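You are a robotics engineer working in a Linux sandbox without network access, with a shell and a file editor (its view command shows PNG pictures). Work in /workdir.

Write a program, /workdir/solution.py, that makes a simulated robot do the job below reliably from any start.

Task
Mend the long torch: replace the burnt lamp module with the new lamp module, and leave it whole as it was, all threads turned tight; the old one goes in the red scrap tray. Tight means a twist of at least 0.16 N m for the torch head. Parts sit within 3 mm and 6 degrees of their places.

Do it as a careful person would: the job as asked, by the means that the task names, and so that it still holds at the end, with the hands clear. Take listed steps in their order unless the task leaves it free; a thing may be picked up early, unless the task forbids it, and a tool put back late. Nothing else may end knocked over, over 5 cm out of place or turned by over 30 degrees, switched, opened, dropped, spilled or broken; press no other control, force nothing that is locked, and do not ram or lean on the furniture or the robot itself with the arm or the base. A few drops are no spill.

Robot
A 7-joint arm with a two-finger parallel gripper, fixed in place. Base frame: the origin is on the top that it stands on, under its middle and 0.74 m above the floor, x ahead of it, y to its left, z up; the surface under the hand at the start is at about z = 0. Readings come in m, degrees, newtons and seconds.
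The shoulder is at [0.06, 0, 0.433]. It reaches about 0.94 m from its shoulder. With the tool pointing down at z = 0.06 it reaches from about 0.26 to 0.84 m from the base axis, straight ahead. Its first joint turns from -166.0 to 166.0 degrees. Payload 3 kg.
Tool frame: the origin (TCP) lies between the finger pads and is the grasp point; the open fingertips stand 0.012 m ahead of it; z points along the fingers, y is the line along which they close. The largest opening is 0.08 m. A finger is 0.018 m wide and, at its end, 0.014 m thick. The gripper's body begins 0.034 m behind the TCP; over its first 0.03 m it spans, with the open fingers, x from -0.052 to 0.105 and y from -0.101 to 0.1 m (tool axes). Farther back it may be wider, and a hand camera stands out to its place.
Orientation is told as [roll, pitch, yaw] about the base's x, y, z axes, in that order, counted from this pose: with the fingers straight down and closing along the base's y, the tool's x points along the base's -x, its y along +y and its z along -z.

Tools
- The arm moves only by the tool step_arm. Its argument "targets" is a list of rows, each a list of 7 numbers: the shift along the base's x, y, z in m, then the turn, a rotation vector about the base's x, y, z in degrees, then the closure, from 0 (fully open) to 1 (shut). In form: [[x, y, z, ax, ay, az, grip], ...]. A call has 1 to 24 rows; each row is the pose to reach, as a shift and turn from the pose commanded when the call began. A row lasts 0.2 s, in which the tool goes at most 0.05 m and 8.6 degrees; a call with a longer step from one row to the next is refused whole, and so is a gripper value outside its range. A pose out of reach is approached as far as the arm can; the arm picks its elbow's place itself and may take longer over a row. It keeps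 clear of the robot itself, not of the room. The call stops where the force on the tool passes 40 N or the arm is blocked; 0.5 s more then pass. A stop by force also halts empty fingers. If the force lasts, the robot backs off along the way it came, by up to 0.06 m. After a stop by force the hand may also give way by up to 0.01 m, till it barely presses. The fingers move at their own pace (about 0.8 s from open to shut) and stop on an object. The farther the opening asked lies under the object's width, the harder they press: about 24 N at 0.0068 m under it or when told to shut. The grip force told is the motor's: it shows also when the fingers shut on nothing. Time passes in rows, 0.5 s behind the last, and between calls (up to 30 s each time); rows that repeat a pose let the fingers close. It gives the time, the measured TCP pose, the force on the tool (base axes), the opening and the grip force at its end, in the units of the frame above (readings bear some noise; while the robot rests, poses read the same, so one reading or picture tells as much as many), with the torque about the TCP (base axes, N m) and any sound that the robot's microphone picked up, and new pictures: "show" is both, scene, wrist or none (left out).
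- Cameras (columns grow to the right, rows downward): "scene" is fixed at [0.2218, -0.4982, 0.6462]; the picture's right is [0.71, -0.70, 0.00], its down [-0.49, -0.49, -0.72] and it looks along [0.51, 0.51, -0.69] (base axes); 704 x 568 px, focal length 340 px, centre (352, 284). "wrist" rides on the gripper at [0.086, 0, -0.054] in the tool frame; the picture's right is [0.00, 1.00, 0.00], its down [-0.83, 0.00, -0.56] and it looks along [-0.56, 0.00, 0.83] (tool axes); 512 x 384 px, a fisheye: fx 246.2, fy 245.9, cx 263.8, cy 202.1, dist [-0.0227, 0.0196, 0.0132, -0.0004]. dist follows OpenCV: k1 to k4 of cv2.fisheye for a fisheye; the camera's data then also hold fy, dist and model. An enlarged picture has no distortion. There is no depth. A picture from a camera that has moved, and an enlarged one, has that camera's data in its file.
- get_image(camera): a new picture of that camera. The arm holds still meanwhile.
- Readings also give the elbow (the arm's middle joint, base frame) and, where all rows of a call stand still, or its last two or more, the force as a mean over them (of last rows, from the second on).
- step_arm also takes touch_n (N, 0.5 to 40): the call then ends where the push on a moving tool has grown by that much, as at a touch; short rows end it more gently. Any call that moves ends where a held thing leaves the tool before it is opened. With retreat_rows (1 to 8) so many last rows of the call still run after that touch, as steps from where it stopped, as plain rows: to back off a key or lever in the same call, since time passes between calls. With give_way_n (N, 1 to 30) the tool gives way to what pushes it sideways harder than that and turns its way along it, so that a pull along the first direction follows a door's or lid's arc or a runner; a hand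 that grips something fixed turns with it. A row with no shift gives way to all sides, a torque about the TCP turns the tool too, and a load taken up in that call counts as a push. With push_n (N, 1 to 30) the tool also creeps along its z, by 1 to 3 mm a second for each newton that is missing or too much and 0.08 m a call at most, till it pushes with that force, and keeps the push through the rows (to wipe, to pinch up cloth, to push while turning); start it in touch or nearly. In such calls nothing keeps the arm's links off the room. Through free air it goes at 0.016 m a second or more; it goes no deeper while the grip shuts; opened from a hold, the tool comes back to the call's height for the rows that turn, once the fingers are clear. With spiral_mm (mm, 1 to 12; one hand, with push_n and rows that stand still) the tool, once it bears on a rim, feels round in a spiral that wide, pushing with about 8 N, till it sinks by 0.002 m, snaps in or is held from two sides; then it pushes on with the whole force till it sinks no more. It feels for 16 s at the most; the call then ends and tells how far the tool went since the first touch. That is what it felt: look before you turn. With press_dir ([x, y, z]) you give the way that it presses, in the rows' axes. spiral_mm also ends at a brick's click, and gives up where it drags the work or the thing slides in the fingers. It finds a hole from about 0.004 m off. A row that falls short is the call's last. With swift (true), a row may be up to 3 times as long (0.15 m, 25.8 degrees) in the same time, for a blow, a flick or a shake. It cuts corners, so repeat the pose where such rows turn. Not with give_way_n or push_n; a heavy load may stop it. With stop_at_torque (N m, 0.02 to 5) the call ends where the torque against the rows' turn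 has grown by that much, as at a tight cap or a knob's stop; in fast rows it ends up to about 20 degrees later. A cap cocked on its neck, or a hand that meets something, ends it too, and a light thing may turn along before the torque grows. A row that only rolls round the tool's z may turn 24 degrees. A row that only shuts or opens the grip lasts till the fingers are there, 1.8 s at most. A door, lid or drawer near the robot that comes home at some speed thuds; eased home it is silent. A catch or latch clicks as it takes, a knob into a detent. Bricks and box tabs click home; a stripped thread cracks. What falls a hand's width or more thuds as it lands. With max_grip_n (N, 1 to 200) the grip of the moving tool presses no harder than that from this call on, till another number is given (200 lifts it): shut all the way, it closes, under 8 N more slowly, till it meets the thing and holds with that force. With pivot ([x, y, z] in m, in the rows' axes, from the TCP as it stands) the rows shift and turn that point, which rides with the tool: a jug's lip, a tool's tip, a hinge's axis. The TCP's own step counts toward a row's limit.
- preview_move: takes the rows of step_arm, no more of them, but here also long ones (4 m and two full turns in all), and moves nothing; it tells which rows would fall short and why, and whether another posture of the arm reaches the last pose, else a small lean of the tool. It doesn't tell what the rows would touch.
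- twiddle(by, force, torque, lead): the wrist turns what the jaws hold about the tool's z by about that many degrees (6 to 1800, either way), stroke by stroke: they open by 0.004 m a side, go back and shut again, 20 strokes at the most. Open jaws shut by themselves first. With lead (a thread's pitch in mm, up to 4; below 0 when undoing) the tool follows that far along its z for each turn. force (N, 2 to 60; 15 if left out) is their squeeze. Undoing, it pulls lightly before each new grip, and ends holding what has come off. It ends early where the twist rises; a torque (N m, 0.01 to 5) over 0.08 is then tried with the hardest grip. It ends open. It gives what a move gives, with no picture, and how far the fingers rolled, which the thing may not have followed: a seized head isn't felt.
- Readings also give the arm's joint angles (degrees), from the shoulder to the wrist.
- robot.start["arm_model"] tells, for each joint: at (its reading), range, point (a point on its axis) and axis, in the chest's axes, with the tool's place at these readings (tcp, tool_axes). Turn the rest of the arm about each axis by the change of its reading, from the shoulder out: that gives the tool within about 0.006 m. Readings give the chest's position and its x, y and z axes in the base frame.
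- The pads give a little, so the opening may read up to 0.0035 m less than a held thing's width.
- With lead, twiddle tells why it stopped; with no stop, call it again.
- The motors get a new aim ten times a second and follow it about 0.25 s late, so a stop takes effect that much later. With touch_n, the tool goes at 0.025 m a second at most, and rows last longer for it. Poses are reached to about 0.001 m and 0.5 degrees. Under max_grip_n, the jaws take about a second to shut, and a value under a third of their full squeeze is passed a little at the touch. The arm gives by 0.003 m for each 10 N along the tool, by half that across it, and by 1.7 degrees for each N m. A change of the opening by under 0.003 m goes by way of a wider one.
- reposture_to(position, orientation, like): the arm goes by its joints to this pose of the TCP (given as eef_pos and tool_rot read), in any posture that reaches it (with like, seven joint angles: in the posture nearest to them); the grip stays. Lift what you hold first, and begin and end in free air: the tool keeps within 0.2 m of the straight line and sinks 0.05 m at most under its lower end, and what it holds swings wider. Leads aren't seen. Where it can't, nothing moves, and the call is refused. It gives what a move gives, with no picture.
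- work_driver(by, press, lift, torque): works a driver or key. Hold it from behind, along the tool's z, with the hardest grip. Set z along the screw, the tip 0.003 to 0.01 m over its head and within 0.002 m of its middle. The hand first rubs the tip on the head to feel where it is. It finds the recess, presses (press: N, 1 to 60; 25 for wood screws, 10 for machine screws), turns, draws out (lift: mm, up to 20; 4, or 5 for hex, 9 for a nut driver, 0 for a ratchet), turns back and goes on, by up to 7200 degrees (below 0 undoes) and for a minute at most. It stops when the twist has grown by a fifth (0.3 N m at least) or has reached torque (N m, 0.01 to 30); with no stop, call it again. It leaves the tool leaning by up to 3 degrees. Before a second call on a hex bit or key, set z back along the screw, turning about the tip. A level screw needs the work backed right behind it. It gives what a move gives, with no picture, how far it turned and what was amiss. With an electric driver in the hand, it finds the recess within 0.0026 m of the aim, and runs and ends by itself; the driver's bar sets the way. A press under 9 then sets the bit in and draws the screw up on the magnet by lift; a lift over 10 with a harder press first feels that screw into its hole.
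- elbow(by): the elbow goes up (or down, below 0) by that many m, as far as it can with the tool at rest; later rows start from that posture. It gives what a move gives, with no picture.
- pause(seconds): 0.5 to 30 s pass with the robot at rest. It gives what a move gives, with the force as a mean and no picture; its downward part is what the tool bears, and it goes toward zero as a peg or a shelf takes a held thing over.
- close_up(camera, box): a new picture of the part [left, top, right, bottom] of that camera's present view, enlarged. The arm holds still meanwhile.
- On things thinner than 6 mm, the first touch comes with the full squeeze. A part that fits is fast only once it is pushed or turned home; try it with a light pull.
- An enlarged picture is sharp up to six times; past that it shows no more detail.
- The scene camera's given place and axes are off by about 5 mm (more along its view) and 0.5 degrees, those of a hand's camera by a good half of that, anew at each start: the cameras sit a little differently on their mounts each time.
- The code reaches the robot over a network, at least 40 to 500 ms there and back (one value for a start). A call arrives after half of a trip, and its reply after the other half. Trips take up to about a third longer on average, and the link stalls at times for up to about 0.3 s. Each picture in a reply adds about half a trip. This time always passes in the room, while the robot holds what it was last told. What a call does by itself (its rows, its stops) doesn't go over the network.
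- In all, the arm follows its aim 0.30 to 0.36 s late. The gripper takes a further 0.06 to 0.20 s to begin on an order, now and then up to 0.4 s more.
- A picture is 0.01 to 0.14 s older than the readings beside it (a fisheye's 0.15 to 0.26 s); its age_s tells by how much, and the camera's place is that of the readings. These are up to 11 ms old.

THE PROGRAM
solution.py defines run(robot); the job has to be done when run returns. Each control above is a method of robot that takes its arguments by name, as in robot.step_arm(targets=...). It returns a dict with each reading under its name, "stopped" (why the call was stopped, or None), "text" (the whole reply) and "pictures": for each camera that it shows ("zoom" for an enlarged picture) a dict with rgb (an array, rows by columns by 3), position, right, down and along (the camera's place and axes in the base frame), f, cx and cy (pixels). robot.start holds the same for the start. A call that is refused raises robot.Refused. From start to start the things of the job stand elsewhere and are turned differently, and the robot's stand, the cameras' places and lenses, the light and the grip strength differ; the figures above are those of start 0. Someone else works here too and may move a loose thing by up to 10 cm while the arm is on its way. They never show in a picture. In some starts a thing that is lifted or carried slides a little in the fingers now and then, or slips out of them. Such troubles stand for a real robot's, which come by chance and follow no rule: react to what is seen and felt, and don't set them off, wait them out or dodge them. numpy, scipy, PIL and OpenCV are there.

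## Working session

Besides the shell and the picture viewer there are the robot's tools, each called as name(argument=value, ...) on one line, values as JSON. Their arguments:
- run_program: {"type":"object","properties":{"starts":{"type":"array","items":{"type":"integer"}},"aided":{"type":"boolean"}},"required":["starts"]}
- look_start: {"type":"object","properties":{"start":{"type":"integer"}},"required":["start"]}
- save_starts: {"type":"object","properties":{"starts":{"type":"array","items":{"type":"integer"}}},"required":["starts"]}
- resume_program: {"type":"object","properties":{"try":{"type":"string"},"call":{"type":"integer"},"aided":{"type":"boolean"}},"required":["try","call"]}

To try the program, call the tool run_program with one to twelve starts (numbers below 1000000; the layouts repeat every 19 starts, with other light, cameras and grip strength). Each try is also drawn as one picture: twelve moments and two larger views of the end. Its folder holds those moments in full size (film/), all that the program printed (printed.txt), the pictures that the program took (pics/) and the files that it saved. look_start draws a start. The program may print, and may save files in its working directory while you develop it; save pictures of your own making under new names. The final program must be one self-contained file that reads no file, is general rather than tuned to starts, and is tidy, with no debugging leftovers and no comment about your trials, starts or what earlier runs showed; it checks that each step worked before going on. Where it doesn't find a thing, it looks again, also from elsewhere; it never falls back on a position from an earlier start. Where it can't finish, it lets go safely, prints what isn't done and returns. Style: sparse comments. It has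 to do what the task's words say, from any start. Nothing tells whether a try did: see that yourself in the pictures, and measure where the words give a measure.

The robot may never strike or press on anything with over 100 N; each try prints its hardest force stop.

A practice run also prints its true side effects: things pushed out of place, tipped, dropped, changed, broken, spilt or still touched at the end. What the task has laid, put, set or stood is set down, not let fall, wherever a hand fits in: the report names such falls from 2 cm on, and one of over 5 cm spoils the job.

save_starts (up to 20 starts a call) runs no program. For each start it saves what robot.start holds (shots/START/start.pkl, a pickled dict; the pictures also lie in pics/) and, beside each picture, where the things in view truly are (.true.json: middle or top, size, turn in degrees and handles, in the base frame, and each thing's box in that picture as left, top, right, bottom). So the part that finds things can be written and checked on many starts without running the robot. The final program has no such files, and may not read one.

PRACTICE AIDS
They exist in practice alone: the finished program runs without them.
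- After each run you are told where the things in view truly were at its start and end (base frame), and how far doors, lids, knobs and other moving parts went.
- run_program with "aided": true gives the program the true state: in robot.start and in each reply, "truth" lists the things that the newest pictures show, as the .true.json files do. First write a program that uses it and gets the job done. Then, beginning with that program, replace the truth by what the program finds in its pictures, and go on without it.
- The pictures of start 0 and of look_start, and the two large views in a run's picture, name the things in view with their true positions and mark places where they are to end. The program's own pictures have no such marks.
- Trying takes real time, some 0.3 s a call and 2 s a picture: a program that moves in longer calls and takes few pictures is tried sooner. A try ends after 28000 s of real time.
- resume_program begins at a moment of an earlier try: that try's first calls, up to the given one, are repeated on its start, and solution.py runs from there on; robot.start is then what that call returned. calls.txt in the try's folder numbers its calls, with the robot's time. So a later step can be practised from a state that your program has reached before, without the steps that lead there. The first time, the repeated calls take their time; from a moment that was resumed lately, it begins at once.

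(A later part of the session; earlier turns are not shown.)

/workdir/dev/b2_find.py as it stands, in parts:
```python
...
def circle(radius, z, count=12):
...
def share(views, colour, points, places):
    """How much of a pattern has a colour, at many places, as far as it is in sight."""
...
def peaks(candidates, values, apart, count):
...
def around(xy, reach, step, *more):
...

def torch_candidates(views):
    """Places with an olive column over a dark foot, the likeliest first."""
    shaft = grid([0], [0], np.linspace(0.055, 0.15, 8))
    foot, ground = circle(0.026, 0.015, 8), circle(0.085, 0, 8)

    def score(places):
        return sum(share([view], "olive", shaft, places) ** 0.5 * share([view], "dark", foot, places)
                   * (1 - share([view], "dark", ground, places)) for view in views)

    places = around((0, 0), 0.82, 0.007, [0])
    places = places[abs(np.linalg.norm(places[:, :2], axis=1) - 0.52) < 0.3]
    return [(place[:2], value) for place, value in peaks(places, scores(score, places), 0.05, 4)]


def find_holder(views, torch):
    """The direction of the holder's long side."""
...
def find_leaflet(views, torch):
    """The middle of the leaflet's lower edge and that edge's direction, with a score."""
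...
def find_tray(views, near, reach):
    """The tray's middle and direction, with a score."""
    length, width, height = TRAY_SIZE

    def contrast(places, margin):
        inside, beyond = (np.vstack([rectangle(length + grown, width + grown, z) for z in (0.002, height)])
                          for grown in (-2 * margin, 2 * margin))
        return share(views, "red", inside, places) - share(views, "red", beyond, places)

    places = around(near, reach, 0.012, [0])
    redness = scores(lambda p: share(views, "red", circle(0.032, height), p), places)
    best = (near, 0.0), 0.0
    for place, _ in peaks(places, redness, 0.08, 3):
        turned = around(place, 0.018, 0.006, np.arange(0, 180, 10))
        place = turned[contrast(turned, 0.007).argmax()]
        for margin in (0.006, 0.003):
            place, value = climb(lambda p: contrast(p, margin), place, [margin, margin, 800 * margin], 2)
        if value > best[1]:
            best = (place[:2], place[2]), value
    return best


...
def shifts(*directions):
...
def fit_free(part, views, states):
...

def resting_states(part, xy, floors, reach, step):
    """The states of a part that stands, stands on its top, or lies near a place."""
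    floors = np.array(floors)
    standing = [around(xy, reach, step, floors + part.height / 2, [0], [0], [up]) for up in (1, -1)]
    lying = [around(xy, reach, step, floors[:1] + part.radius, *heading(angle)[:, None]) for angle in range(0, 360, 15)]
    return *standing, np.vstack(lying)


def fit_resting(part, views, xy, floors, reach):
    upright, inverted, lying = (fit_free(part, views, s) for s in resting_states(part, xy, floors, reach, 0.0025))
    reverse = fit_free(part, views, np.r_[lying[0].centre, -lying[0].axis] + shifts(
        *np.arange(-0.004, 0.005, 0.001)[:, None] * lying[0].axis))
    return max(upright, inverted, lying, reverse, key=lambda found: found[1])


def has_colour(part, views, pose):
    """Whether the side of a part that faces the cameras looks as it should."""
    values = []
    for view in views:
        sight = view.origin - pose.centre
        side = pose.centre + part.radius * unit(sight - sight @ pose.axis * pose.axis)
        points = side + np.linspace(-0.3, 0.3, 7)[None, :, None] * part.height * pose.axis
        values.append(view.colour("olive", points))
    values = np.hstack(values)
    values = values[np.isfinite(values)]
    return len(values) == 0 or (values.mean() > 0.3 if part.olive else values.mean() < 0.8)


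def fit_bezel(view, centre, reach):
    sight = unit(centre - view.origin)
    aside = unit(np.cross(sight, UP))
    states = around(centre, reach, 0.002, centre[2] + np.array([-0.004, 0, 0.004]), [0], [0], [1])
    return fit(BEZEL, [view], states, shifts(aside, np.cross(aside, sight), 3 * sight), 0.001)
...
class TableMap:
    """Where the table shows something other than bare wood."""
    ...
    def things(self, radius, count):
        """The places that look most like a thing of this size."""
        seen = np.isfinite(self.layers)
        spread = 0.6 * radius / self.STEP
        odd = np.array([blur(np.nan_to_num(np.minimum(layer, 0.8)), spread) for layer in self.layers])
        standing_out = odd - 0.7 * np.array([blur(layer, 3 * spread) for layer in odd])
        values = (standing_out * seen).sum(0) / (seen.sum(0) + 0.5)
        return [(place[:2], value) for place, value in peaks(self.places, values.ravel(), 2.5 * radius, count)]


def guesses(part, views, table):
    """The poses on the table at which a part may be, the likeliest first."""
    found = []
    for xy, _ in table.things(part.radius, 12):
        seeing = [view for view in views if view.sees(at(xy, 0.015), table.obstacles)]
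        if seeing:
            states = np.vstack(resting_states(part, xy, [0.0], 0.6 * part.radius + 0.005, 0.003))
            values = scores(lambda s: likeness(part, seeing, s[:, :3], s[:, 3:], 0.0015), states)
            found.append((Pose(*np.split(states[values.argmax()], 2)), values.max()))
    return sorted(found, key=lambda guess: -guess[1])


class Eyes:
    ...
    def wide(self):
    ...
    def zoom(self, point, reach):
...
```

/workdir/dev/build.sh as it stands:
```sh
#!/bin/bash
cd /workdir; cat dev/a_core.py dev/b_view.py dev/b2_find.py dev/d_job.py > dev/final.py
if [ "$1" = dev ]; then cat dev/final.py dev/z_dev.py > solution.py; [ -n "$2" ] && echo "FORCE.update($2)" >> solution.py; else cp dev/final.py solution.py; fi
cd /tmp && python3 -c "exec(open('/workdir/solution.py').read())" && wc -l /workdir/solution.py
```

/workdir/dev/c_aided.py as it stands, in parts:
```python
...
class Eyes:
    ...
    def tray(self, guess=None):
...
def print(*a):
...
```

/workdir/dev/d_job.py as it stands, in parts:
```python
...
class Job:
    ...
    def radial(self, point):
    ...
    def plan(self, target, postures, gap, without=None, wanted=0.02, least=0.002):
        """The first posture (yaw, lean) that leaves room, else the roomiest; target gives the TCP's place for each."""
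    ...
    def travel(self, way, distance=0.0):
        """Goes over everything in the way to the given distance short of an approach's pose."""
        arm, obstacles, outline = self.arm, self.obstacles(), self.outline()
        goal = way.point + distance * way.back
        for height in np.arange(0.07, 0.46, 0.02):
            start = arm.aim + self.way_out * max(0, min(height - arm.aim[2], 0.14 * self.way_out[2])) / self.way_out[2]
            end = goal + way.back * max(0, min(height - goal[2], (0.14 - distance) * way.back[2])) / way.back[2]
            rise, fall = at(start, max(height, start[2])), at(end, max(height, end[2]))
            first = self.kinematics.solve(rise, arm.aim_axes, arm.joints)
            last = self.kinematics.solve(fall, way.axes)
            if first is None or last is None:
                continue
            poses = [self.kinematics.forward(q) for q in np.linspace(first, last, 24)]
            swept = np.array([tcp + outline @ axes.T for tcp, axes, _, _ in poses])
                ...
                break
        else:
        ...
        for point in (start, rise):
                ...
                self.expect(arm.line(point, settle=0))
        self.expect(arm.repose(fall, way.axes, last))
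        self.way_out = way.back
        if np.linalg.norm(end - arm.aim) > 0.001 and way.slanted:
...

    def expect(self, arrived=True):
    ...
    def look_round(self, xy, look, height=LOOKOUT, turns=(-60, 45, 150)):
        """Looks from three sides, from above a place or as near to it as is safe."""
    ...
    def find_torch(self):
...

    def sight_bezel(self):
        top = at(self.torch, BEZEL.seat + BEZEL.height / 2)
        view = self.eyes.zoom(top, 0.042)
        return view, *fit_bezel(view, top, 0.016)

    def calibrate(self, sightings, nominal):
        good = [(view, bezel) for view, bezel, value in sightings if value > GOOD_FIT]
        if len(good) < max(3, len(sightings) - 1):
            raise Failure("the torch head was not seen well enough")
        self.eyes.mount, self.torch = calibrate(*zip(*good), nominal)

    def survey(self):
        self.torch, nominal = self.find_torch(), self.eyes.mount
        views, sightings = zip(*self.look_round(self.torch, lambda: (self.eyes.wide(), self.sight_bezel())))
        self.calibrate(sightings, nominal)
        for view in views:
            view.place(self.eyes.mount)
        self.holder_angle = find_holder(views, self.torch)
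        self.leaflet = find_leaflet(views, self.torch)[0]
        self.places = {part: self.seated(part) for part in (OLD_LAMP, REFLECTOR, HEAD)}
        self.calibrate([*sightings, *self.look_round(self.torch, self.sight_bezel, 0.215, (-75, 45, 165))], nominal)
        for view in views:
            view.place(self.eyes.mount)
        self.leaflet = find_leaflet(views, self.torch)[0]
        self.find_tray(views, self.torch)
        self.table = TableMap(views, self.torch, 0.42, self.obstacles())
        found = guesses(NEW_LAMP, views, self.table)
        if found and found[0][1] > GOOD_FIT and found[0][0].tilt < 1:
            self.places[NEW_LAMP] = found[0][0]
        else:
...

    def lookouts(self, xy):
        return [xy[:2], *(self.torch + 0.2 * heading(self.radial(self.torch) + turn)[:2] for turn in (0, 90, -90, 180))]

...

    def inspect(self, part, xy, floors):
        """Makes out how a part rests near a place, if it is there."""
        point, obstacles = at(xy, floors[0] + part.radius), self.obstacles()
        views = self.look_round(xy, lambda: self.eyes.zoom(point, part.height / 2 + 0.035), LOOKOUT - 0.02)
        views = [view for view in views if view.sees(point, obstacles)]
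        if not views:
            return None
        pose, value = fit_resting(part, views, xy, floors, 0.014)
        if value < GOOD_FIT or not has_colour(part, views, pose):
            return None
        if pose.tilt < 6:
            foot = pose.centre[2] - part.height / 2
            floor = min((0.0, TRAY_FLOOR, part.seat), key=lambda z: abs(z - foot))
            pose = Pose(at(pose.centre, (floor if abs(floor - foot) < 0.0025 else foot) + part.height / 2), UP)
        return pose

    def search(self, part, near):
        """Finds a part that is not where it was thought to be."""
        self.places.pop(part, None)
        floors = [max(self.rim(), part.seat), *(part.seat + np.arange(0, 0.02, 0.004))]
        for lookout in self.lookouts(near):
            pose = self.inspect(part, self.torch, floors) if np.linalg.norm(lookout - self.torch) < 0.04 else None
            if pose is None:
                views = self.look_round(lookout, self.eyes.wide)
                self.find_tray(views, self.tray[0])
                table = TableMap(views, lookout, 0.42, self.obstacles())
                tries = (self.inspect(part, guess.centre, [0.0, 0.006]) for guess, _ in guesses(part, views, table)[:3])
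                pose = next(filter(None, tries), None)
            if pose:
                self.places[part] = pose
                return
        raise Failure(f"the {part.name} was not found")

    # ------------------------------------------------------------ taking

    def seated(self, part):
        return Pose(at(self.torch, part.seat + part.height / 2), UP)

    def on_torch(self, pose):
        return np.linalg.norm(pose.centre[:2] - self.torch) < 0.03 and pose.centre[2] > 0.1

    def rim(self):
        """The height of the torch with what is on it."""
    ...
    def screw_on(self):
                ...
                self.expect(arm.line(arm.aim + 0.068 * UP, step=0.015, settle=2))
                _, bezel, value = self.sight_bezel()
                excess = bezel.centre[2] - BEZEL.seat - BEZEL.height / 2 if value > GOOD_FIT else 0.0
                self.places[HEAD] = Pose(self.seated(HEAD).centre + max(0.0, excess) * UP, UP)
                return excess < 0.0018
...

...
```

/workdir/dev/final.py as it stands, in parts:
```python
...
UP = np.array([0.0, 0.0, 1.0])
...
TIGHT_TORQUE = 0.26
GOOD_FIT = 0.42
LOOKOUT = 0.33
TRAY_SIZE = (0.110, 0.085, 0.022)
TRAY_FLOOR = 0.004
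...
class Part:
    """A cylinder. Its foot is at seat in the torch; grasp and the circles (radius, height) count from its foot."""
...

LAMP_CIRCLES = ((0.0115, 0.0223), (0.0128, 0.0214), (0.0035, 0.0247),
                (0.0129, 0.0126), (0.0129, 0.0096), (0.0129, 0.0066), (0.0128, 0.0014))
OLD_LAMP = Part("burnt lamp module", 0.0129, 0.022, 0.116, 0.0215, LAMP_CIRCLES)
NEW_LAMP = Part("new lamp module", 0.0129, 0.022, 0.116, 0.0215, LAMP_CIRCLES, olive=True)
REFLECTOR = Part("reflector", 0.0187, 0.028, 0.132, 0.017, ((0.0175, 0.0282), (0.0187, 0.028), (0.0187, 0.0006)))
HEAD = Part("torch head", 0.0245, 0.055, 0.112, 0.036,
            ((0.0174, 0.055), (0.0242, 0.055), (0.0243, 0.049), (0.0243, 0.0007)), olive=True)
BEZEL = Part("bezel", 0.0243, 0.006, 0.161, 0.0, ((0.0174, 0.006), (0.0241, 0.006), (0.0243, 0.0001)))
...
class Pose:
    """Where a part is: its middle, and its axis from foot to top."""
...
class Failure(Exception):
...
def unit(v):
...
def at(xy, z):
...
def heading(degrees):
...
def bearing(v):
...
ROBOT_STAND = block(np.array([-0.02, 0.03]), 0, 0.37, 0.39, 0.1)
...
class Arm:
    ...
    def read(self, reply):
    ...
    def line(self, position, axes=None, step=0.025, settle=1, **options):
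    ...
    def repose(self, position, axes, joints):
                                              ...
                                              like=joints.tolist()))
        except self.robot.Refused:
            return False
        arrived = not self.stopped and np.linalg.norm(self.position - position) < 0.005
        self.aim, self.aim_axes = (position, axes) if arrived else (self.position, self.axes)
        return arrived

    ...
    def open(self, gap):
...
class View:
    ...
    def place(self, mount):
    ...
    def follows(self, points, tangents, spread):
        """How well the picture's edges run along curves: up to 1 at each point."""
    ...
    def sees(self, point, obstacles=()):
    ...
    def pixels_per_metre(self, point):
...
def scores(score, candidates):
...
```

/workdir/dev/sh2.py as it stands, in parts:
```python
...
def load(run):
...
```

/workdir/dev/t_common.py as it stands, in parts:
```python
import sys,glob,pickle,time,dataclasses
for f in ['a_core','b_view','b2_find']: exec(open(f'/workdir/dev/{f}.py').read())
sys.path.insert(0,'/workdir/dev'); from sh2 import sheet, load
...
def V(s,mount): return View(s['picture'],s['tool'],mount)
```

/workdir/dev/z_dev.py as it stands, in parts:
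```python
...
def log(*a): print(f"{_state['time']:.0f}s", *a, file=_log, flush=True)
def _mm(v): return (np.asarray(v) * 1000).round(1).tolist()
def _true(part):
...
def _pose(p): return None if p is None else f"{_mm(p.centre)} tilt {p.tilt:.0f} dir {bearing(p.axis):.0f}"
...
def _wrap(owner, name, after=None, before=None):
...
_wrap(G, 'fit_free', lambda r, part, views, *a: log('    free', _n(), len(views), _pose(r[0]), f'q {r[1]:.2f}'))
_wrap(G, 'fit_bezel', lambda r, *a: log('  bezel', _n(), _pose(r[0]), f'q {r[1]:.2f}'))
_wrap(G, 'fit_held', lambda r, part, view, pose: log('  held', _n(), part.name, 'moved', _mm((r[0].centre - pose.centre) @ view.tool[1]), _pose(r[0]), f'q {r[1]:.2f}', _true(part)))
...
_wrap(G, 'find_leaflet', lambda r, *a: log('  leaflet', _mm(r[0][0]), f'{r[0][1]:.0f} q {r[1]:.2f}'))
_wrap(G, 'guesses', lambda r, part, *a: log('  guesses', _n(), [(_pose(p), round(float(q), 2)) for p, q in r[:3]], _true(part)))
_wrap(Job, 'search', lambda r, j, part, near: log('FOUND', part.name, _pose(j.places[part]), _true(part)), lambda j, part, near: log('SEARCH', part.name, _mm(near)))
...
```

View /workdir/v/s.png

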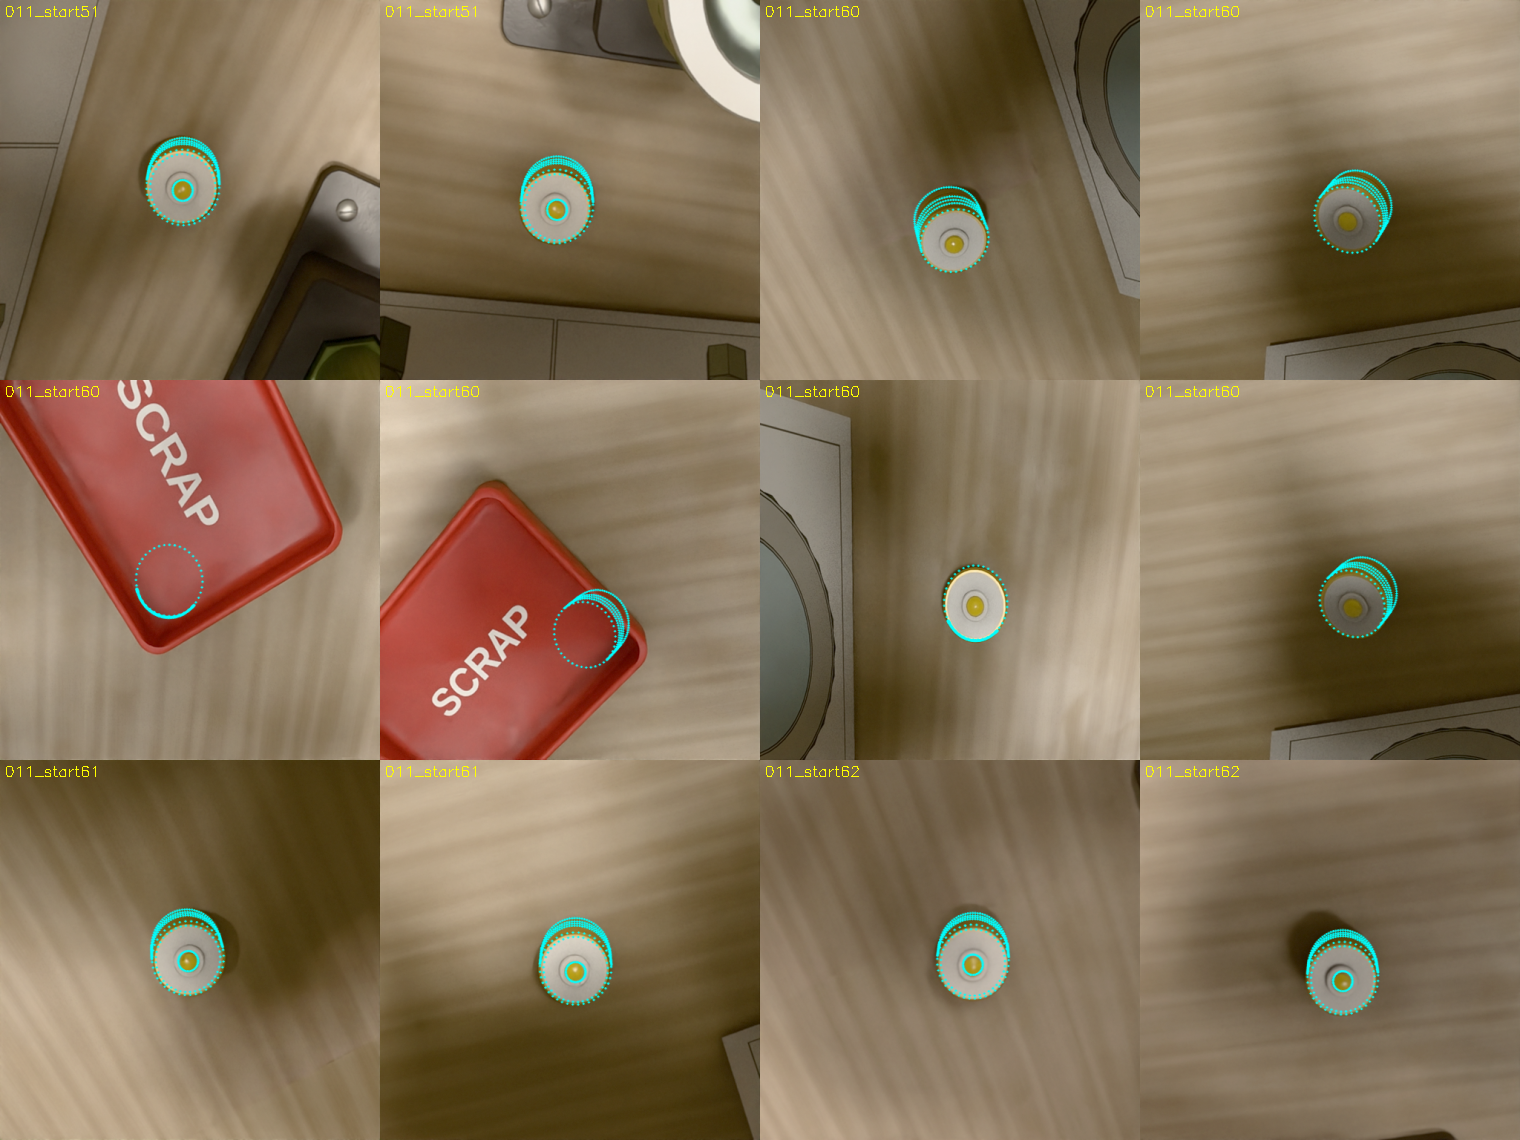

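```bash
cd /workdir; python3 - <<'EOF'
def sub(p,a,b):
    s=open(p).read(); assert s.count(a)==1,(p,a,s.count(a)); open(p,'w').write(s.replace(a,b))
def cut(p,a,z,b):
    s=open(p).read(); i=s.index(a); j=s.index(z,i); open(p,'w').write(s[:i]+b+s[j:])
A,B,F,D,Z=['/workdir/dev/'+n+'.py' for n in ('a_core','b_view','b2_find','d_job','z_dev')]
sub(A,'''REFLECTOR = Part("reflector", 0.0187, 0.028, 0.132, 0.017, ((0.0175, 0.0282), (0.0187, 0.028), (0.0187, 0.0006)))''',
'''REFLECTOR = Part("reflector", 0.0187, 0.028, 0.132, 0.017,
                 ((0.0175, 0.0282), (0.0187, 0.028), (0.0187, 0.0006), (0.0147, 0.0)))''')
sub(A,'''((0.0115, 0.0223), (0.0128, 0.0214), (0.0035, 0.0247),
''','''((0.0035, 0.0247), (0.0115, 0.0223), (0.0128, 0.0214),
''')
sub(F,'''def torch_candidates(views):''','''def on_table(places):
    """Which places lie in the part of the table that the arm can work on."""
    xy = places[:, :2]
    return (np.linalg.norm(xy, axis=1) < 0.88) & (ROBOT_STAND(np.c_[xy, np.zeros(len(xy))]) > 0.01)


def torch_candidates(views):''')
sub(F,'''    places = places[abs(np.linalg.norm(places[:, :2], axis=1) - 0.52) < 0.3]
''','''    places = places[on_table(places)]
''')
sub(F,'''    places = around((0, 0), 0.82, 0.007, [0])''','''    places = around((0, 0), 0.88, 0.007, [0])''')
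sub(F,'''    redness = scores(lambda p: share(views, "red", circle(0.032, height), p), places)
''','''    redness = scores(lambda p: share(views, "red", circle(0.032, height), p), places) * on_table(places)
''')
cut(F,'def resting_states','def has_colour','''def resting_states(part, xy, floors, reach, step):
    """The states of a part that stands, stands on its top, or lies near a place."""
    floors = np.array(floors)
    standing = [around(xy, reach, step, floors + part.height / 2, [0], [0], [up]) for up in (1, -1)]
    lying = [around(xy, reach, step, floors[:1] + part.radius, *heading(angle)[:, None]) for angle in range(0, 180, 15)]
    return *standing, np.vstack(lying)


def end_marks(part, views, pose):
    """How clearly the rings on a part's end faces show where a pose would have them."""
    side = unit(np.cross(pose.axis, [0.3, 0.9, 0.1]))
    ring = circle(1, 0, 48)[None, :, :2] @ [side, np.cross(pose.axis, side)]
    total, weights = 0.0, 0.01
    for view in views:
        for radius, height in part.circles:
            middle = pose.centre + (height - part.height / 2) * pose.axis
            facing = unit(view.origin - middle) @ pose.axis * np.sign(height - part.height / 2)
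            if radius < 0.98 * part.radius and facing > 0:
                spread = max(0.7, round(0.0003 * view.pixels_per_metre(middle) * 2) / 2)
                total += facing ** 2 * (view.follows(middle + radius * ring, np.cross(pose.axis, ring), spread).mean() - 0.25)
                weights += facing ** 2
    return total / weights


def fit_either_way(part, views, pose):
    """A part's pose, with top and foot told apart by their faces."""
    along = shifts(*np.arange(-0.004, 0.005, 0.001)[:, None] * pose.axis)
    both = [fit_free(part, views, np.r_[pose.centre, sign * pose.axis] + along) for sign in (1, -1)]
    return max(both, key=lambda found: end_marks(part, views, found[0]))


''')
sub(F,'''        values = (standing_out * seen).sum(0) / (seen.sum(0) + 0.5)
        return [(place[:2], value) for place, value in peaks(self.places, values.ravel(), 2.5 * radius, count)]''',
'''        values = ((standing_out * seen).sum(0) / (seen.sum(0) + 0.5)).ravel() * on_table(self.places)
        return [place[:2] for place, _ in peaks(self.places, values, 2.5 * radius, count)]''')
sub(F,'''    for xy, _ in table.things(part.radius, 12):''','''    for xy in table.things(part.radius, 10):''')

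# job
sub(D,'''        self.expect(arm.repose(fall, way.axes, last))
''','''        if not arm.repose(fall, way.axes, last):
            self.expect(not arm.stopped)
            for tcp, axes, _, _ in poses[3::4]:
                self.expect(arm.line(tcp, axes, settle=0))
''')
sub(A,'''        except self.robot.Refused:
            return False
        arrived''','''        except self.robot.Refused:
            self.stopped = None
            return False
        arrived''')
cut(D,'    def sight_bezel','    def lookouts','''    def sight_bezel(self):
        """A view of the torch head's bezel, and the bezel's place in the camera's frame if it shows there."""
        top = at(self.torch, BEZEL.seat + BEZEL.height / 2)
        view = self.eyes.zoom(top, 0.042)
        bezel, value = fit_bezel(view, top, 0.016)
        return view, (bezel.centre - view.origin) @ view.axes if value > GOOD_FIT else None

    def calibrate(self, sightings, nominal):
        good = [(view, there) for view, there in sightings if there is not None]
        if len(good) < max(3, len(sightings) - 1):
            raise Failure("the torch head was not seen well enough")
        self.eyes.mount, self.torch = calibrate(*zip(*good), nominal, self.torch)

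    def survey(self):
        self.torch, nominal = self.find_torch(), self.eyes.mount
        views, sightings = zip(*self.look_round(self.torch, lambda: (self.eyes.wide(), self.sight_bezel())))
        self.calibrate(sightings, nominal)
        for view in views:
            view.place(self.eyes.mount)
        self.holder_angle = find_holder(views, self.torch)
        self.leaflet = find_leaflet(views, self.torch)[0]
        self.places = {part: self.seated(part) for part in (OLD_LAMP, REFLECTOR, HEAD)}
        self.calibrate([*sightings, *self.look_round(self.torch, self.sight_bezel, 0.215, (-75, 45, 165))], nominal)
        self.find_tray(views, self.torch)
        self.table = TableMap(views, self.torch, 0.42, self.obstacles())
        if not self.spot(NEW_LAMP, views, self.table):
            self.search(NEW_LAMP, self.torch)

''')
cut(D,'    def inspect','    # ------------------------------------------------------------ taking','''    def inspect(self, part, xy, floors):
        """Makes out how a part rests near a place; tells whether it is there."""
        point, obstacles = at(xy, floors[0] + part.radius), self.obstacles()
        views = self.look_round(xy, lambda: self.eyes.zoom(point, part.height / 2 + 0.035), LOOKOUT - 0.02)
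        views = [view for view in views if view.sees(point, obstacles)]
        if len(views) < 2:
            return False
        fits = [fit_free(part, views, states) for states in resting_states(part, xy, floors, 0.014, 0.0025)]
        pose, value = max(fits, key=lambda found: found[1])
        if value < FAIR_FIT or not has_colour(part, views, pose):
            return False
        self.places[part] = pose
        if abs(pose.axis[2]) < 0.7:
            views += self.look_at_end(part, pose)
        pose = fit_either_way(part, views, pose)[0]
        if pose.tilt < 6:
            foot = pose.centre[2] - part.height / 2
            floor = min((0.0, TRAY_FLOOR, part.seat), key=lambda z: abs(z - foot))
            pose = Pose(at(pose.centre, (floor if abs(floor - foot) < 0.003 else foot) + part.height / 2), UP)
        self.places[part] = pose
        return True

    def look_at_end(self, part, pose):
        """A slanting view of one end of a lying part, if there is room for one."""
        postures = [(bearing(pose.axis) + end + aside, -10) for aside in (0, 25, -25) for end in (0, 180)]
        for height in (0.07, 0.12, 0.18):
            way = self.plan(lambda yaw, _: pose.centre + height * (UP - 0.4 * heading(yaw)), postures, self.arm.gap,
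                            least=0.015)
            if way:
                self.travel(way)
                return [self.eyes.zoom(pose.centre, part.height / 2 + 0.025)]
        return []

    def spot(self, part, views, table):
        """Inspects the likeliest places on the table; tells whether the part was found."""
        return any(self.inspect(part, xy, [0.0, 0.006]) for xy in guesses(part, views, table)[:3])

    def search(self, part, near):
        """Finds a part that is not where it was thought to be."""
        self.places.pop(part, None)
        floors = [self.rim(), *(part.seat + np.arange(0, 0.02, 0.004))]
        torch_open = self.rim() < HEAD.seat + HEAD.height
        for lookout in self.lookouts(near):
            if torch_open and np.linalg.norm(lookout - self.torch) < 0.05 and self.inspect(part, self.torch, floors):
                return
            views = self.look_round(lookout, self.eyes.wide)
            self.find_tray(views, self.tray[0])
            if self.spot(part, views, TableMap(views, lookout, 0.42, self.obstacles())):
                return
        raise Failure(f"the {part.name} was not found")

''')
sub(F,'''            found.append((Pose(*np.split(states[values.argmax()], 2)), values.max()))
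    return sorted(found, key=lambda guess: -guess[1])''','''            found.append((states[values.argmax(), :2], values.max()))
    return [xy for xy, _ in sorted(found, key=lambda guess: -guess[1])]''')
sub(F,'"""The poses on the table at which a part may be, the likeliest first."""','"""The places on the table at which a part may be, the likeliest first."""')
sub(A,'GOOD_FIT = 0.42\n','GOOD_FIT, FAIR_FIT = 0.42, 0.36\n')
sub(D,'''                _, bezel, value = self.sight_bezel()
                excess = bezel.centre[2] - BEZEL.seat - BEZEL.height / 2 if value > GOOD_FIT else 0.0
''','''                view, there = self.sight_bezel()
                excess = 0.0 if there is None else (view.origin + view.axes @ there)[2] - BEZEL.seat - BEZEL.height / 2
''')
sub(D,'''        return [xy[:2], *(self.torch + 0.2 * heading(self.radial(self.torch) + turn)[:2] for turn in (0, 90, -90, 180))]''',
'''        ring = [self.torch + 0.2 * heading(self.radial(self.torch) + turn)[:2] for turn in (0, 90, -90, 180)]
        return [xy[:2], self.torch, *ring]''')
sub(Z,"[(_pose(p), round(float(q), 2)) for p, q in r[:3]]","[_mm(p) for p in r[:3]]")
sub(Z,"_wrap(G, 'fit_bezel'","_wrap(G, 'end_marks', lambda r, part, views, pose: log(f'    marks {r:.2f}', _pose(pose)))\n_wrap(Job, 'inspect', lambda r, j, part, *a: log('  inspected', r, _pose(j.places.get(part)), _true(part)))\n_wrap(G, 'fit_bezel'")
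EOF
cat > dev/t_e.py <<'EOF'
exec(open('/workdir/dev/t_common.py').read())
M=pickle.load(open('/workdir/dev/m011.pkl','rb'))
for run,part,idx,fl in (('011_start51',NEW_LAMP,(33,34,35),0),('011_start60',NEW_LAMP,(23,24,25),0),('011_start60',NEW_LAMP,(38,39,40),0),('011_start61',NEW_LAMP,(17,18,19),0),('011_start61',REFLECTOR,(25,26,27),.132),('011_start61',REFLECTOR,(37,38,39),0),('011_start61',REFLECTOR,(65,66,67),0)):
    S=load(run); m=M[run]; Z=[V(S[i],m) for i in idx]; xy=S[idx[0]]['args'][0]
    pose,q=max([fit_free(part,Z,s) for s in resting_states(part,xy,[fl,fl+0.006],0.014,0.0025)],key=lambda f:f[1])
    along = shifts(*np.arange(-0.004, 0.005, 0.001)[:, None] * pose.axis)
    both = [fit_free(part, Z, np.r_[pose.centre, sign * pose.axis] + along) for sign in (1, -1)]
    print(run,part.name,[(round(p.tilt),round(bearing(p.axis)),round(q,2),round(end_marks(part,Z,p),2)) for p,q in both])
for run in M:
    S=load(run); W=[V(S[i],M[run]) for i in (2,4,6)]; tr=np.array(S[3]['true']['scrap tray']['top'][:2]); to=np.array(S[3]['true']['torch head']['centre'][:2])
    ot=on_table; on_table=lambda p: ot(p)&(np.linalg.norm(p[:,:2]-tr,axis=1)>0.12)
    print(run,'false tray',find_tray(W,to,0.45),tr); on_table=ot
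EOF
time python3 dev/t_e.py
```

```text
011_start51 new lamp module [(1, 101, 0.49, np.float64(0.37)), (177, -163, 0.47, 0.0)]
011_start60 new lamp module [(175, -158, 0.57, 0.0), (2, 56, 0.55, np.float64(0.42))]
011_start60 new lamp module [(174, 157, 0.58, 0.0), (0, -103, 0.57, np.float64(0.47))]
011_start61 new lamp module [(1, 23, 0.5, np.float64(0.42)), (178, -82, 0.47, 0.0)]
011_start61 reflector [(1, 47, 0.59, np.float64(0.53)), (177, -46, 0.43, np.float64(0.05))]
011_start61 reflector [(91, -4, 0.52, np.float64(0.24)), (89, 175, 0.51, np.float64(0.13))]
011_start61 reflector [(91, -5, 0.54, np.float64(0.26)), (89, 175, 0.51, np.float64(0.12))]
011_start39 false tray ((array([ 0.648, -0.186]), np.float64(76.8)), 0.0875000013038516) [0.544 0.282]
011_start51 false tray ((array([ 0.694, -0.136]), np.float64(86.8)), 0.0875000013038516) [0.411 0.18 ]
011_start60 false tray ((array([0.687, 0.044]), np.float64(77.6)), 0.08888889021343654) [0.398 0.214]
011_start61 false tray ((array([0.0095 , 0.40125]), np.float64(42.4)), 0.28667285707261825) [ 0.359 -0.21 ]
011_start62 false tray ((array([-0.405, -0.02 ]), np.float64(122.99999999999999)), 0.22195129191118573) [0.194 0.513]
real	1m0.550s
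user	0m59.712s
sys	0m0.596s
```

```bash
cd /workdir; dev/build.sh dev "{61: [(NEW_LAMP,'in',0.6,40)], 63: [(REFLECTOR,'out',0.1,40)], 64: [(HEAD,'out',0.1,40)], 65: [(OLD_LAMP,'out',0.5,30)], 66: [(NEW_LAMP,'in',0.7,-20)]}"
```

```text
1507 /workdir/solution.py
```

run_program(starts=[39,42,48,50,51,60,61,62,63,64,65,66], aided=true)

```text
start 39: the program ran to its end; ended at 429 s after 249 calls; force stops 0; side effects: none; picture: runs/012_start39/film.png
truly, at the start (base frame, m): lamp module middle [0.669, 0.269, 0.012], turned -159.0 degrees; reflector middle [0.384, 0.27, 0.146], turned 0.0 degrees; torch head middle [0.384, 0.27, 0.14], turned 0.0 degrees; burnt lamp module middle [0.384, 0.27, 0.128], turned 0.0 degrees; scrap tray top [0.544, 0.282, 0.004], turned 116.0 degrees; long torch body middle [0.384, 0.27, 0.066], turned 0.0 degrees; leaflet middle [0.45, 0.505, 0.133], turned -5.0 degrees; red scrap tray middle [0.544, 0.282, 0.011], turned 116.0 degrees
truly, at the end (base frame, m): lamp module middle [0.384, 0.27, 0.128], turned -136.0 degrees; reflector middle [0.384, 0.269, 0.146], turned 7.0 degrees; torch head middle [0.384, 0.27, 0.14], turned -16.0 degrees; burnt lamp module middle [0.544, 0.282, 0.016], turned -6.0 degrees; scrap tray top [0.544, 0.282, 0.004], turned 116.0 degrees; long torch body middle [0.384, 0.27, 0.066], turned -4.0 degrees; leaflet middle [0.45, 0.505, 0.133], turned -5.0 degrees; red scrap tray middle [0.544, 0.282, 0.011], turned 116.0 degrees
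The torch is mended.

start 42: the program ran to its end; ended at 796 s after 324 calls; force stops 0; side effects: none; picture: runs/012_start42/film.png
truly, at the start (base frame, m): lamp module middle [0.546, -0.133, 0.012], turned -171.0 degrees; reflector middle [0.356, -0.045, 0.146], turned -45.0 degrees; torch head middle [0.356, -0.045, 0.14], turned -45.0 degrees; burnt lamp module middle [0.356, -0.045, 0.128], turned -45.0 degrees; scrap tray top [0.359, -0.21, 0.004], turned 63.0 degrees; leaflet middle [0.445, 0.139, 0.133], turned -40.0 degrees; long torch body middle [0.356, -0.045, 0.066], turned -45.0 degrees; yellow collar bit middle [0.114, 0.346, 0.033], turned -45.0 degrees; purple collar bit middle [0.095, 0.364, 0.033], turned -45.0 degrees
truly, at the end (base frame, m): lamp module middle [0.546, -0.133, 0.012], turned -171.0 degrees; reflector middle [0.356, -0.484, 0.014], turned 14.0 degrees; torch head middle [0.226, -0.27, 0.028], turned -133.0 degrees; burnt lamp module middle [0.357, -0.045, 0.128], turned -47.0 degrees; scrap tray top [0.359, -0.21, 0.004], turned 63.0 degrees; long torch body middle [0.356, -0.045, 0.066], turned -42.0 degrees; red scrap tray middle [0.359, -0.21, 0.011], turned 63.0 degrees
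Stopped, because the reflector could not be grasped. Not done: taking the torch apart; scrapping the burnt lamp module; putting the torch together with the new lamp module; tightening the torch head.

start 48: the program ran to its end; ended at 685 s after 354 calls; force stops 0; side effects: none; picture: runs/012_start48/film.png
truly, at the start (base frame, m): lamp module middle [0.282, 0.387, 0.012], turned 12.0 degrees; reflector middle [0.234, 0.32, 0.146], turned 0.0 degrees; torch head middle [0.234, 0.32, 0.14], turned 0.0 degrees; burnt lamp module middle [0.234, 0.32, 0.128], turned 0.0 degrees; scrap tray top [0.466, 0.297, 0.004], turned -154.0 degrees; red scrap tray middle [0.466, 0.297, 0.011], turned -154.0 degrees; long torch body middle [0.234, 0.32, 0.066], turned 0.0 degrees; leaflet middle [0.276, 0.561, 0.133], turned -4.0 degrees
truly, at the end (base frame, m): lamp module middle [0.234, 0.32, 0.128], turned 46.0 degrees; reflector middle [0.101, 0.343, 0.014], turned 41.0 degrees; torch head middle [0.301, 0.203, 0.028], turned -48.0 degrees; burnt lamp module middle [0.468, 0.298, 0.016], turned -11.0 degrees; scrap tray top [0.466, 0.297, 0.004], turned -154.0 degrees; long torch body middle [0.234, 0.32, 0.066], turned 3.0 degrees; leaflet middle [0.276, 0.561, 0.133], turned -4.0 degrees
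Stopped, because the reflector could not be grasped. Not done: putting the torch together with the new lamp module; tightening the torch head.

start 50: the program ran to its end; ended at 727 s after 378 calls; force stops 0; side effects: none; picture: runs/012_start50/film.png
truly, at the start (base frame, m): lamp module middle [0.281, -0.388, 0.012], turned 156.0 degrees; reflector middle [0.27, -0.284, 0.146], turned -90.0 degrees; torch head middle [0.27, -0.284, 0.14], turned -90.0 degrees; scrap tray top [0.288, -0.499, 0.004], turned 43.0 degrees; long torch body middle [0.27, -0.284, 0.066], turned -90.0 degrees; red scrap tray middle [0.288, -0.499, 0.011], turned 43.0 degrees; leaflet middle [0.494, -0.312, 0.133], turned -92.0 degrees
truly, at the end (base frame, m): lamp module middle [0.27, -0.284, 0.128], turned 93.0 degrees; reflector middle [0.317, -0.158, 0.014], turned 60.0 degrees; torch head middle [0.161, -0.302, 0.028], turned -130.0 degrees; burnt lamp module middle [0.285, -0.497, 0.016], turned -99.0 degrees; scrap tray top [0.288, -0.499, 0.004], turned 43.0 degrees; long torch body middle [0.27, -0.284, 0.066], turned -87.0 degrees; leaflet middle [0.494, -0.312, 0.133], turned -92.0 degrees
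Stopped, because the reflector could not be grasped. Not done: putting the torch together with the new lamp module; tightening the torch head.

start 51: the program ran to its end; ended at 655 s after 329 calls; force stops 0; side effects: none; picture: runs/012_start51/film.png
truly, at the start (base frame, m): lamp module middle [0.369, 0.403, 0.012], turned -80.0 degrees; reflector middle [0.334, 0.32, 0.146], turned 0.0 degrees; torch head middle [0.334, 0.32, 0.14], turned 0.0 degrees; burnt lamp module middle [0.334, 0.32, 0.128], turned 0.0 degrees; scrap tray top [0.411, 0.18, 0.004], turned -74.0 degrees; long torch body middle [0.334, 0.32, 0.066], turned 0.0 degrees; red scrap tray middle [0.411, 0.18, 0.011], turned -74.0 degrees; leaflet middle [0.426, 0.543, 0.133], turned 2.0 degrees
truly, at the end (base frame, m): lamp module middle [0.334, 0.32, 0.128], turned -93.0 degrees; reflector middle [0.494, 0.319, 0.014], turned -9.0 degrees; torch head middle [0.199, 0.319, 0.028], turned -74.0 degrees; burnt lamp module middle [0.412, 0.18, 0.016], turned -18.0 degrees; scrap tray top [0.411, 0.18, 0.004], turned -74.0 degrees; long torch body middle [0.334, 0.32, 0.066], turned 3.0 degrees; leaflet middle [0.426, 0.543, 0.133], turned 2.0 degrees; red scrap tray middle [0.411, 0.18, 0.011], turned -74.0 degrees
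Stopped, because the reflector could not be grasped. Not done: putting the torch together with the new lamp module; tightening the torch head.

start 60: the program ran to its end; ended at 719 s after 323 calls; force stops 0; side effects: none; picture: runs/012_start60/film.png
truly, at the start (base frame, m): lamp module middle [0.651, 0.362, 0.012], turned -55.0 degrees; reflector middle [0.384, 0.32, 0.146], turned 0.0 degrees; torch head middle [0.384, 0.32, 0.14], turned 0.0 degrees; burnt lamp module middle [0.384, 0.32, 0.128], turned 0.0 degrees; scrap tray top [0.398, 0.214, 0.004], turned -145.0 degrees; long torch body middle [0.384, 0.32, 0.066], turned 0.0 degrees; red scrap tray middle [0.398, 0.214, 0.011], turned -145.0 degrees; leaflet middle [0.5, 0.514, 0.133], turned -1.0 degrees
truly, at the end (base frame, m): lamp module middle [0.385, 0.319, 0.128], turned -33.0 degrees; reflector middle [0.516, 0.296, 0.014], turned -29.0 degrees; torch head middle [0.25, 0.319, 0.028], turned 23.0 degrees; burnt lamp module middle [0.398, 0.214, 0.016], turned 11.0 degrees; scrap tray top [0.398, 0.214, 0.004], turned -145.0 degrees; long torch body middle [0.384, 0.32, 0.066], turned 3.0 degrees; leaflet middle [0.5, 0.514, 0.133], turned -1.0 degrees; red scrap tray middle [0.398, 0.214, 0.011], turned -145.0 degrees
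Stopped, because the reflector could not be grasped. Not done: putting the torch together with the new lamp module; tightening the torch head.

start 61: the program ran to its end; ended at 772 s after 372 calls; force stops 0; side effects: none; picture: runs/012_start61/film.png
truly, at the start (base frame, m): lamp module middle [0.546, -0.133, 0.012], turned -171.0 degrees; reflector middle [0.356, -0.045, 0.146], turned -45.0 degrees; torch head middle [0.356, -0.045, 0.14], turned -45.0 degrees; scrap tray top [0.359, -0.21, 0.004], turned 63.0 degrees; red scrap tray middle [0.359, -0.21, 0.011], turned 63.0 degrees; long torch body middle [0.356, -0.045, 0.066], turned -45.0 degrees
truly, at the end (base frame, m): lamp module middle [0.356, -0.045, 0.128], turned 14.0 degrees; reflector middle [0.487, -0.271, 0.014], turned -65.0 degrees; torch head middle [0.226, -0.27, 0.028], turned -122.0 degrees; burnt lamp module middle [0.359, -0.21, 0.016], turned -67.0 degrees; scrap tray top [0.359, -0.21, 0.004], turned 63.0 degrees; long torch body middle [0.356, -0.045, 0.066], turned -42.0 degrees; red scrap tray middle [0.359, -0.21, 0.011], turned 63.0 degrees
Stopped, because the reflector could not be grasped. Not done: putting the torch together with the new lamp module; tightening the torch head.

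start 62: the program ran to its end; ended at 467 s after 252 calls; force stops 0; side effects: none; picture: runs/012_start62/film.png
truly, at the start (base frame, m): lamp module middle [0.106, 0.335, 0.012], turned 78.0 degrees; reflector middle [0.045, 0.427, 0.146], turned 45.0 degrees; torch head middle [0.045, 0.427, 0.14], turned 45.0 degrees; burnt lamp module middle [0.045, 0.427, 0.128], turned 45.0 degrees; scrap tray top [0.194, 0.513, 0.004], turned -68.0 degrees; red scrap tray middle [0.194, 0.513, 0.011], turned -68.0 degrees; long torch body middle [0.045, 0.427, 0.066], turned 45.0 degrees
truly, at the end (base frame, m): lamp module middle [0.045, 0.428, 0.128], turned -49.0 degrees; reflector middle [0.045, 0.427, 0.146], turned 56.0 degrees; torch head middle [0.045, 0.427, 0.14], turned 16.0 degrees; burnt lamp module middle [0.195, 0.512, 0.016], turned -13.0 degrees; scrap tray top [0.194, 0.513, 0.004], turned -68.0 degrees; long torch body middle [0.045, 0.427, 0.066], turned 41.0 degrees; leaflet middle [-0.069, 0.664, 0.133], turned 42.0 degrees; red scrap tray middle [0.194, 0.513, 0.011], turned -68.0 degrees
The torch is mended.

start 63: the program ran to its end; ended at 580 s after 295 calls; force stops 0; side effects: none; picture: runs/012_start63/film.png
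truly, at the start (base frame, m): lamp module middle [0.446, 0.248, 0.012], turned -48.0 degrees; reflector middle [0.434, 0.32, 0.146], turned 0.0 degrees; torch head middle [0.434, 0.32, 0.14], turned 0.0 degrees; burnt lamp module middle [0.434, 0.32, 0.128], turned 0.0 degrees; scrap tray top [0.712, 0.351, 0.004], turned 23.0 degrees; long torch body middle [0.434, 0.32, 0.066], turned 0.0 degrees; leaflet middle [0.428, 0.565, 0.133], turned -1.0 degrees; red scrap tray middle [0.712, 0.351, 0.011], turned 23.0 degrees
truly, at the end (base frame, m): lamp module middle [0.446, 0.248, 0.012], turned -48.0 degrees; reflector middle [0.445, 0.129, 0.014], turned -47.0 degrees; torch head middle [0.298, 0.319, 0.028], turned -39.0 degrees; burnt lamp module middle [0.434, 0.32, 0.128], turned 4.0 degrees; scrap tray top [0.712, 0.351, 0.004], turned 23.0 degrees; long torch body middle [0.434, 0.32, 0.066], turned 4.0 degrees
Stopped, because the reflector could not be grasped. Not done: taking the torch apart; scrapping the burnt lamp module; putting the torch together with the new lamp module; tightening the torch head.

start 64: the program ran to its end; ended at 1124 s after 477 calls; force stops 0; side effects: none; picture: runs/012_start64/film.png
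truly, at the start (base frame, m): lamp module middle [0.615, -0.15, 0.012], turned 52.0 degrees; reflector middle [0.498, -0.045, 0.146], turned -45.0 degrees; torch head middle [0.498, -0.045, 0.14], turned -45.0 degrees; burnt lamp module middle [0.498, -0.045, 0.128], turned -45.0 degrees; scrap tray top [0.488, -0.234, 0.004], turned -37.0 degrees; leaflet middle [0.681, 0.09, 0.133], turned -37.0 degrees; long torch body middle [0.498, -0.045, 0.066], turned -45.0 degrees
truly, at the end (base frame, m): lamp module middle [0.498, -0.045, 0.128], turned 74.0 degrees; reflector middle [0.411, 0.057, 0.014], turned -61.0 degrees; torch head middle [0.407, -0.12, 0.028], turned -121.0 degrees; burnt lamp module middle [0.489, -0.243, 0.016], turned -55.0 degrees; scrap tray top [0.49, -0.242, 0.004], turned -37.0 degrees; long torch body middle [0.498, -0.045, 0.066], turned -42.0 degrees; leaflet middle [0.681, 0.09, 0.133], turned -37.0 degrees
Stopped, because the reflector could not be grasped. Not done: putting the torch together with the new lamp module; tightening the torch head.

start 65: the program ran to its end; ended at 526 s after 268 calls; force stops 0; side effects: none; picture: runs/012_start65/film.png
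truly, at the start (base frame, m): lamp module middle [0.074, -0.284, 0.012], turned -173.0 degrees; reflector middle [0.22, -0.284, 0.146], turned -90.0 degrees; torch head middle [0.22, -0.284, 0.14], turned -90.0 degrees; scrap tray top [0.244, -0.411, 0.004], turned -111.0 degrees; long torch body middle [0.22, -0.284, 0.066], turned -90.0 degrees; red scrap tray middle [0.244, -0.411, 0.011], turned -111.0 degrees
truly, at the end (base frame, m): lamp module middle [0.074, -0.284, 0.012], turned -173.0 degrees; reflector middle [0.085, -0.445, 0.014], turned -113.0 degrees; torch head middle [0.315, -0.229, 0.028], turned -97.0 degrees; burnt lamp module middle [0.221, -0.283, 0.133], turned -80.0 degrees; scrap tray top [0.244, -0.411, 0.004], turned -111.0 degrees; long torch body middle [0.22, -0.284, 0.066], turned -88.0 degrees; leaflet middle [0.466, -0.243, 0.133], turned -93.0 degrees
Stopped, because the hand does not fit round the burnt lamp module. Not done: scrapping the burnt lamp module; putting the torch together with the new lamp module; tightening the torch head.

start 66: the program ran to its end; ended at 913 s after 417 calls; force stops 0; side effects: none; picture: runs/012_start66/film.png
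truly, at the start (base frame, m): lamp module middle [0.456, 0.301, 0.012], turned 18.0 degrees; reflector middle [0.384, 0.22, 0.146], turned 0.0 degrees; torch head middle [0.384, 0.22, 0.14], turned 0.0 degrees; burnt lamp module middle [0.384, 0.22, 0.128], turned 0.0 degrees; scrap tray top [0.53, 0.142, 0.004], turned 147.0 degrees; leaflet middle [0.35, 0.461, 0.133], turned 1.0 degrees; yellow collar bit middle [-0.064, 0.325, 0.033], turned 0.0 degrees; purple collar bit middle [-0.09, 0.325, 0.033], turned 0.0 degrees; long torch body middle [0.384, 0.22, 0.066], turned 0.0 degrees; red collar bit middle [-0.116, 0.325, 0.033], turned 0.0 degrees; ten millimetre socket middle [-0.075, 0.255, 0.014], turned 0.0 degrees; pink collar bit middle [-0.142, 0.325, 0.033], turned 0.0 degrees
truly, at the end (base frame, m): lamp module middle [0.441, 0.267, 0.013], turned 74.0 degrees; reflector middle [0.25, 0.243, 0.014], turned -74.0 degrees; torch head middle [0.383, 0.11, 0.028], turned -42.0 degrees; burnt lamp module middle [0.529, 0.144, 0.016], turned -13.0 degrees; scrap tray top [0.53, 0.142, 0.004], turned 147.0 degrees; long torch body middle [0.384, 0.22, 0.066], turned 3.0 degrees; leaflet middle [0.35, 0.462, 0.133], turned 1.0 degrees; yellow collar bit middle [-0.064, 0.325, 0.033], turned 0.0 degrees; purple collar bit middle [-0.09, 0.325, 0.033], turned 0.0 degrees; ten millimetre socket middle [-0.075, 0.255, 0.014], turned 0.0 degrees
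Stopped, because the new lamp module was not found. Not done: putting the torch together with the new lamp module; tightening the torch head.
```

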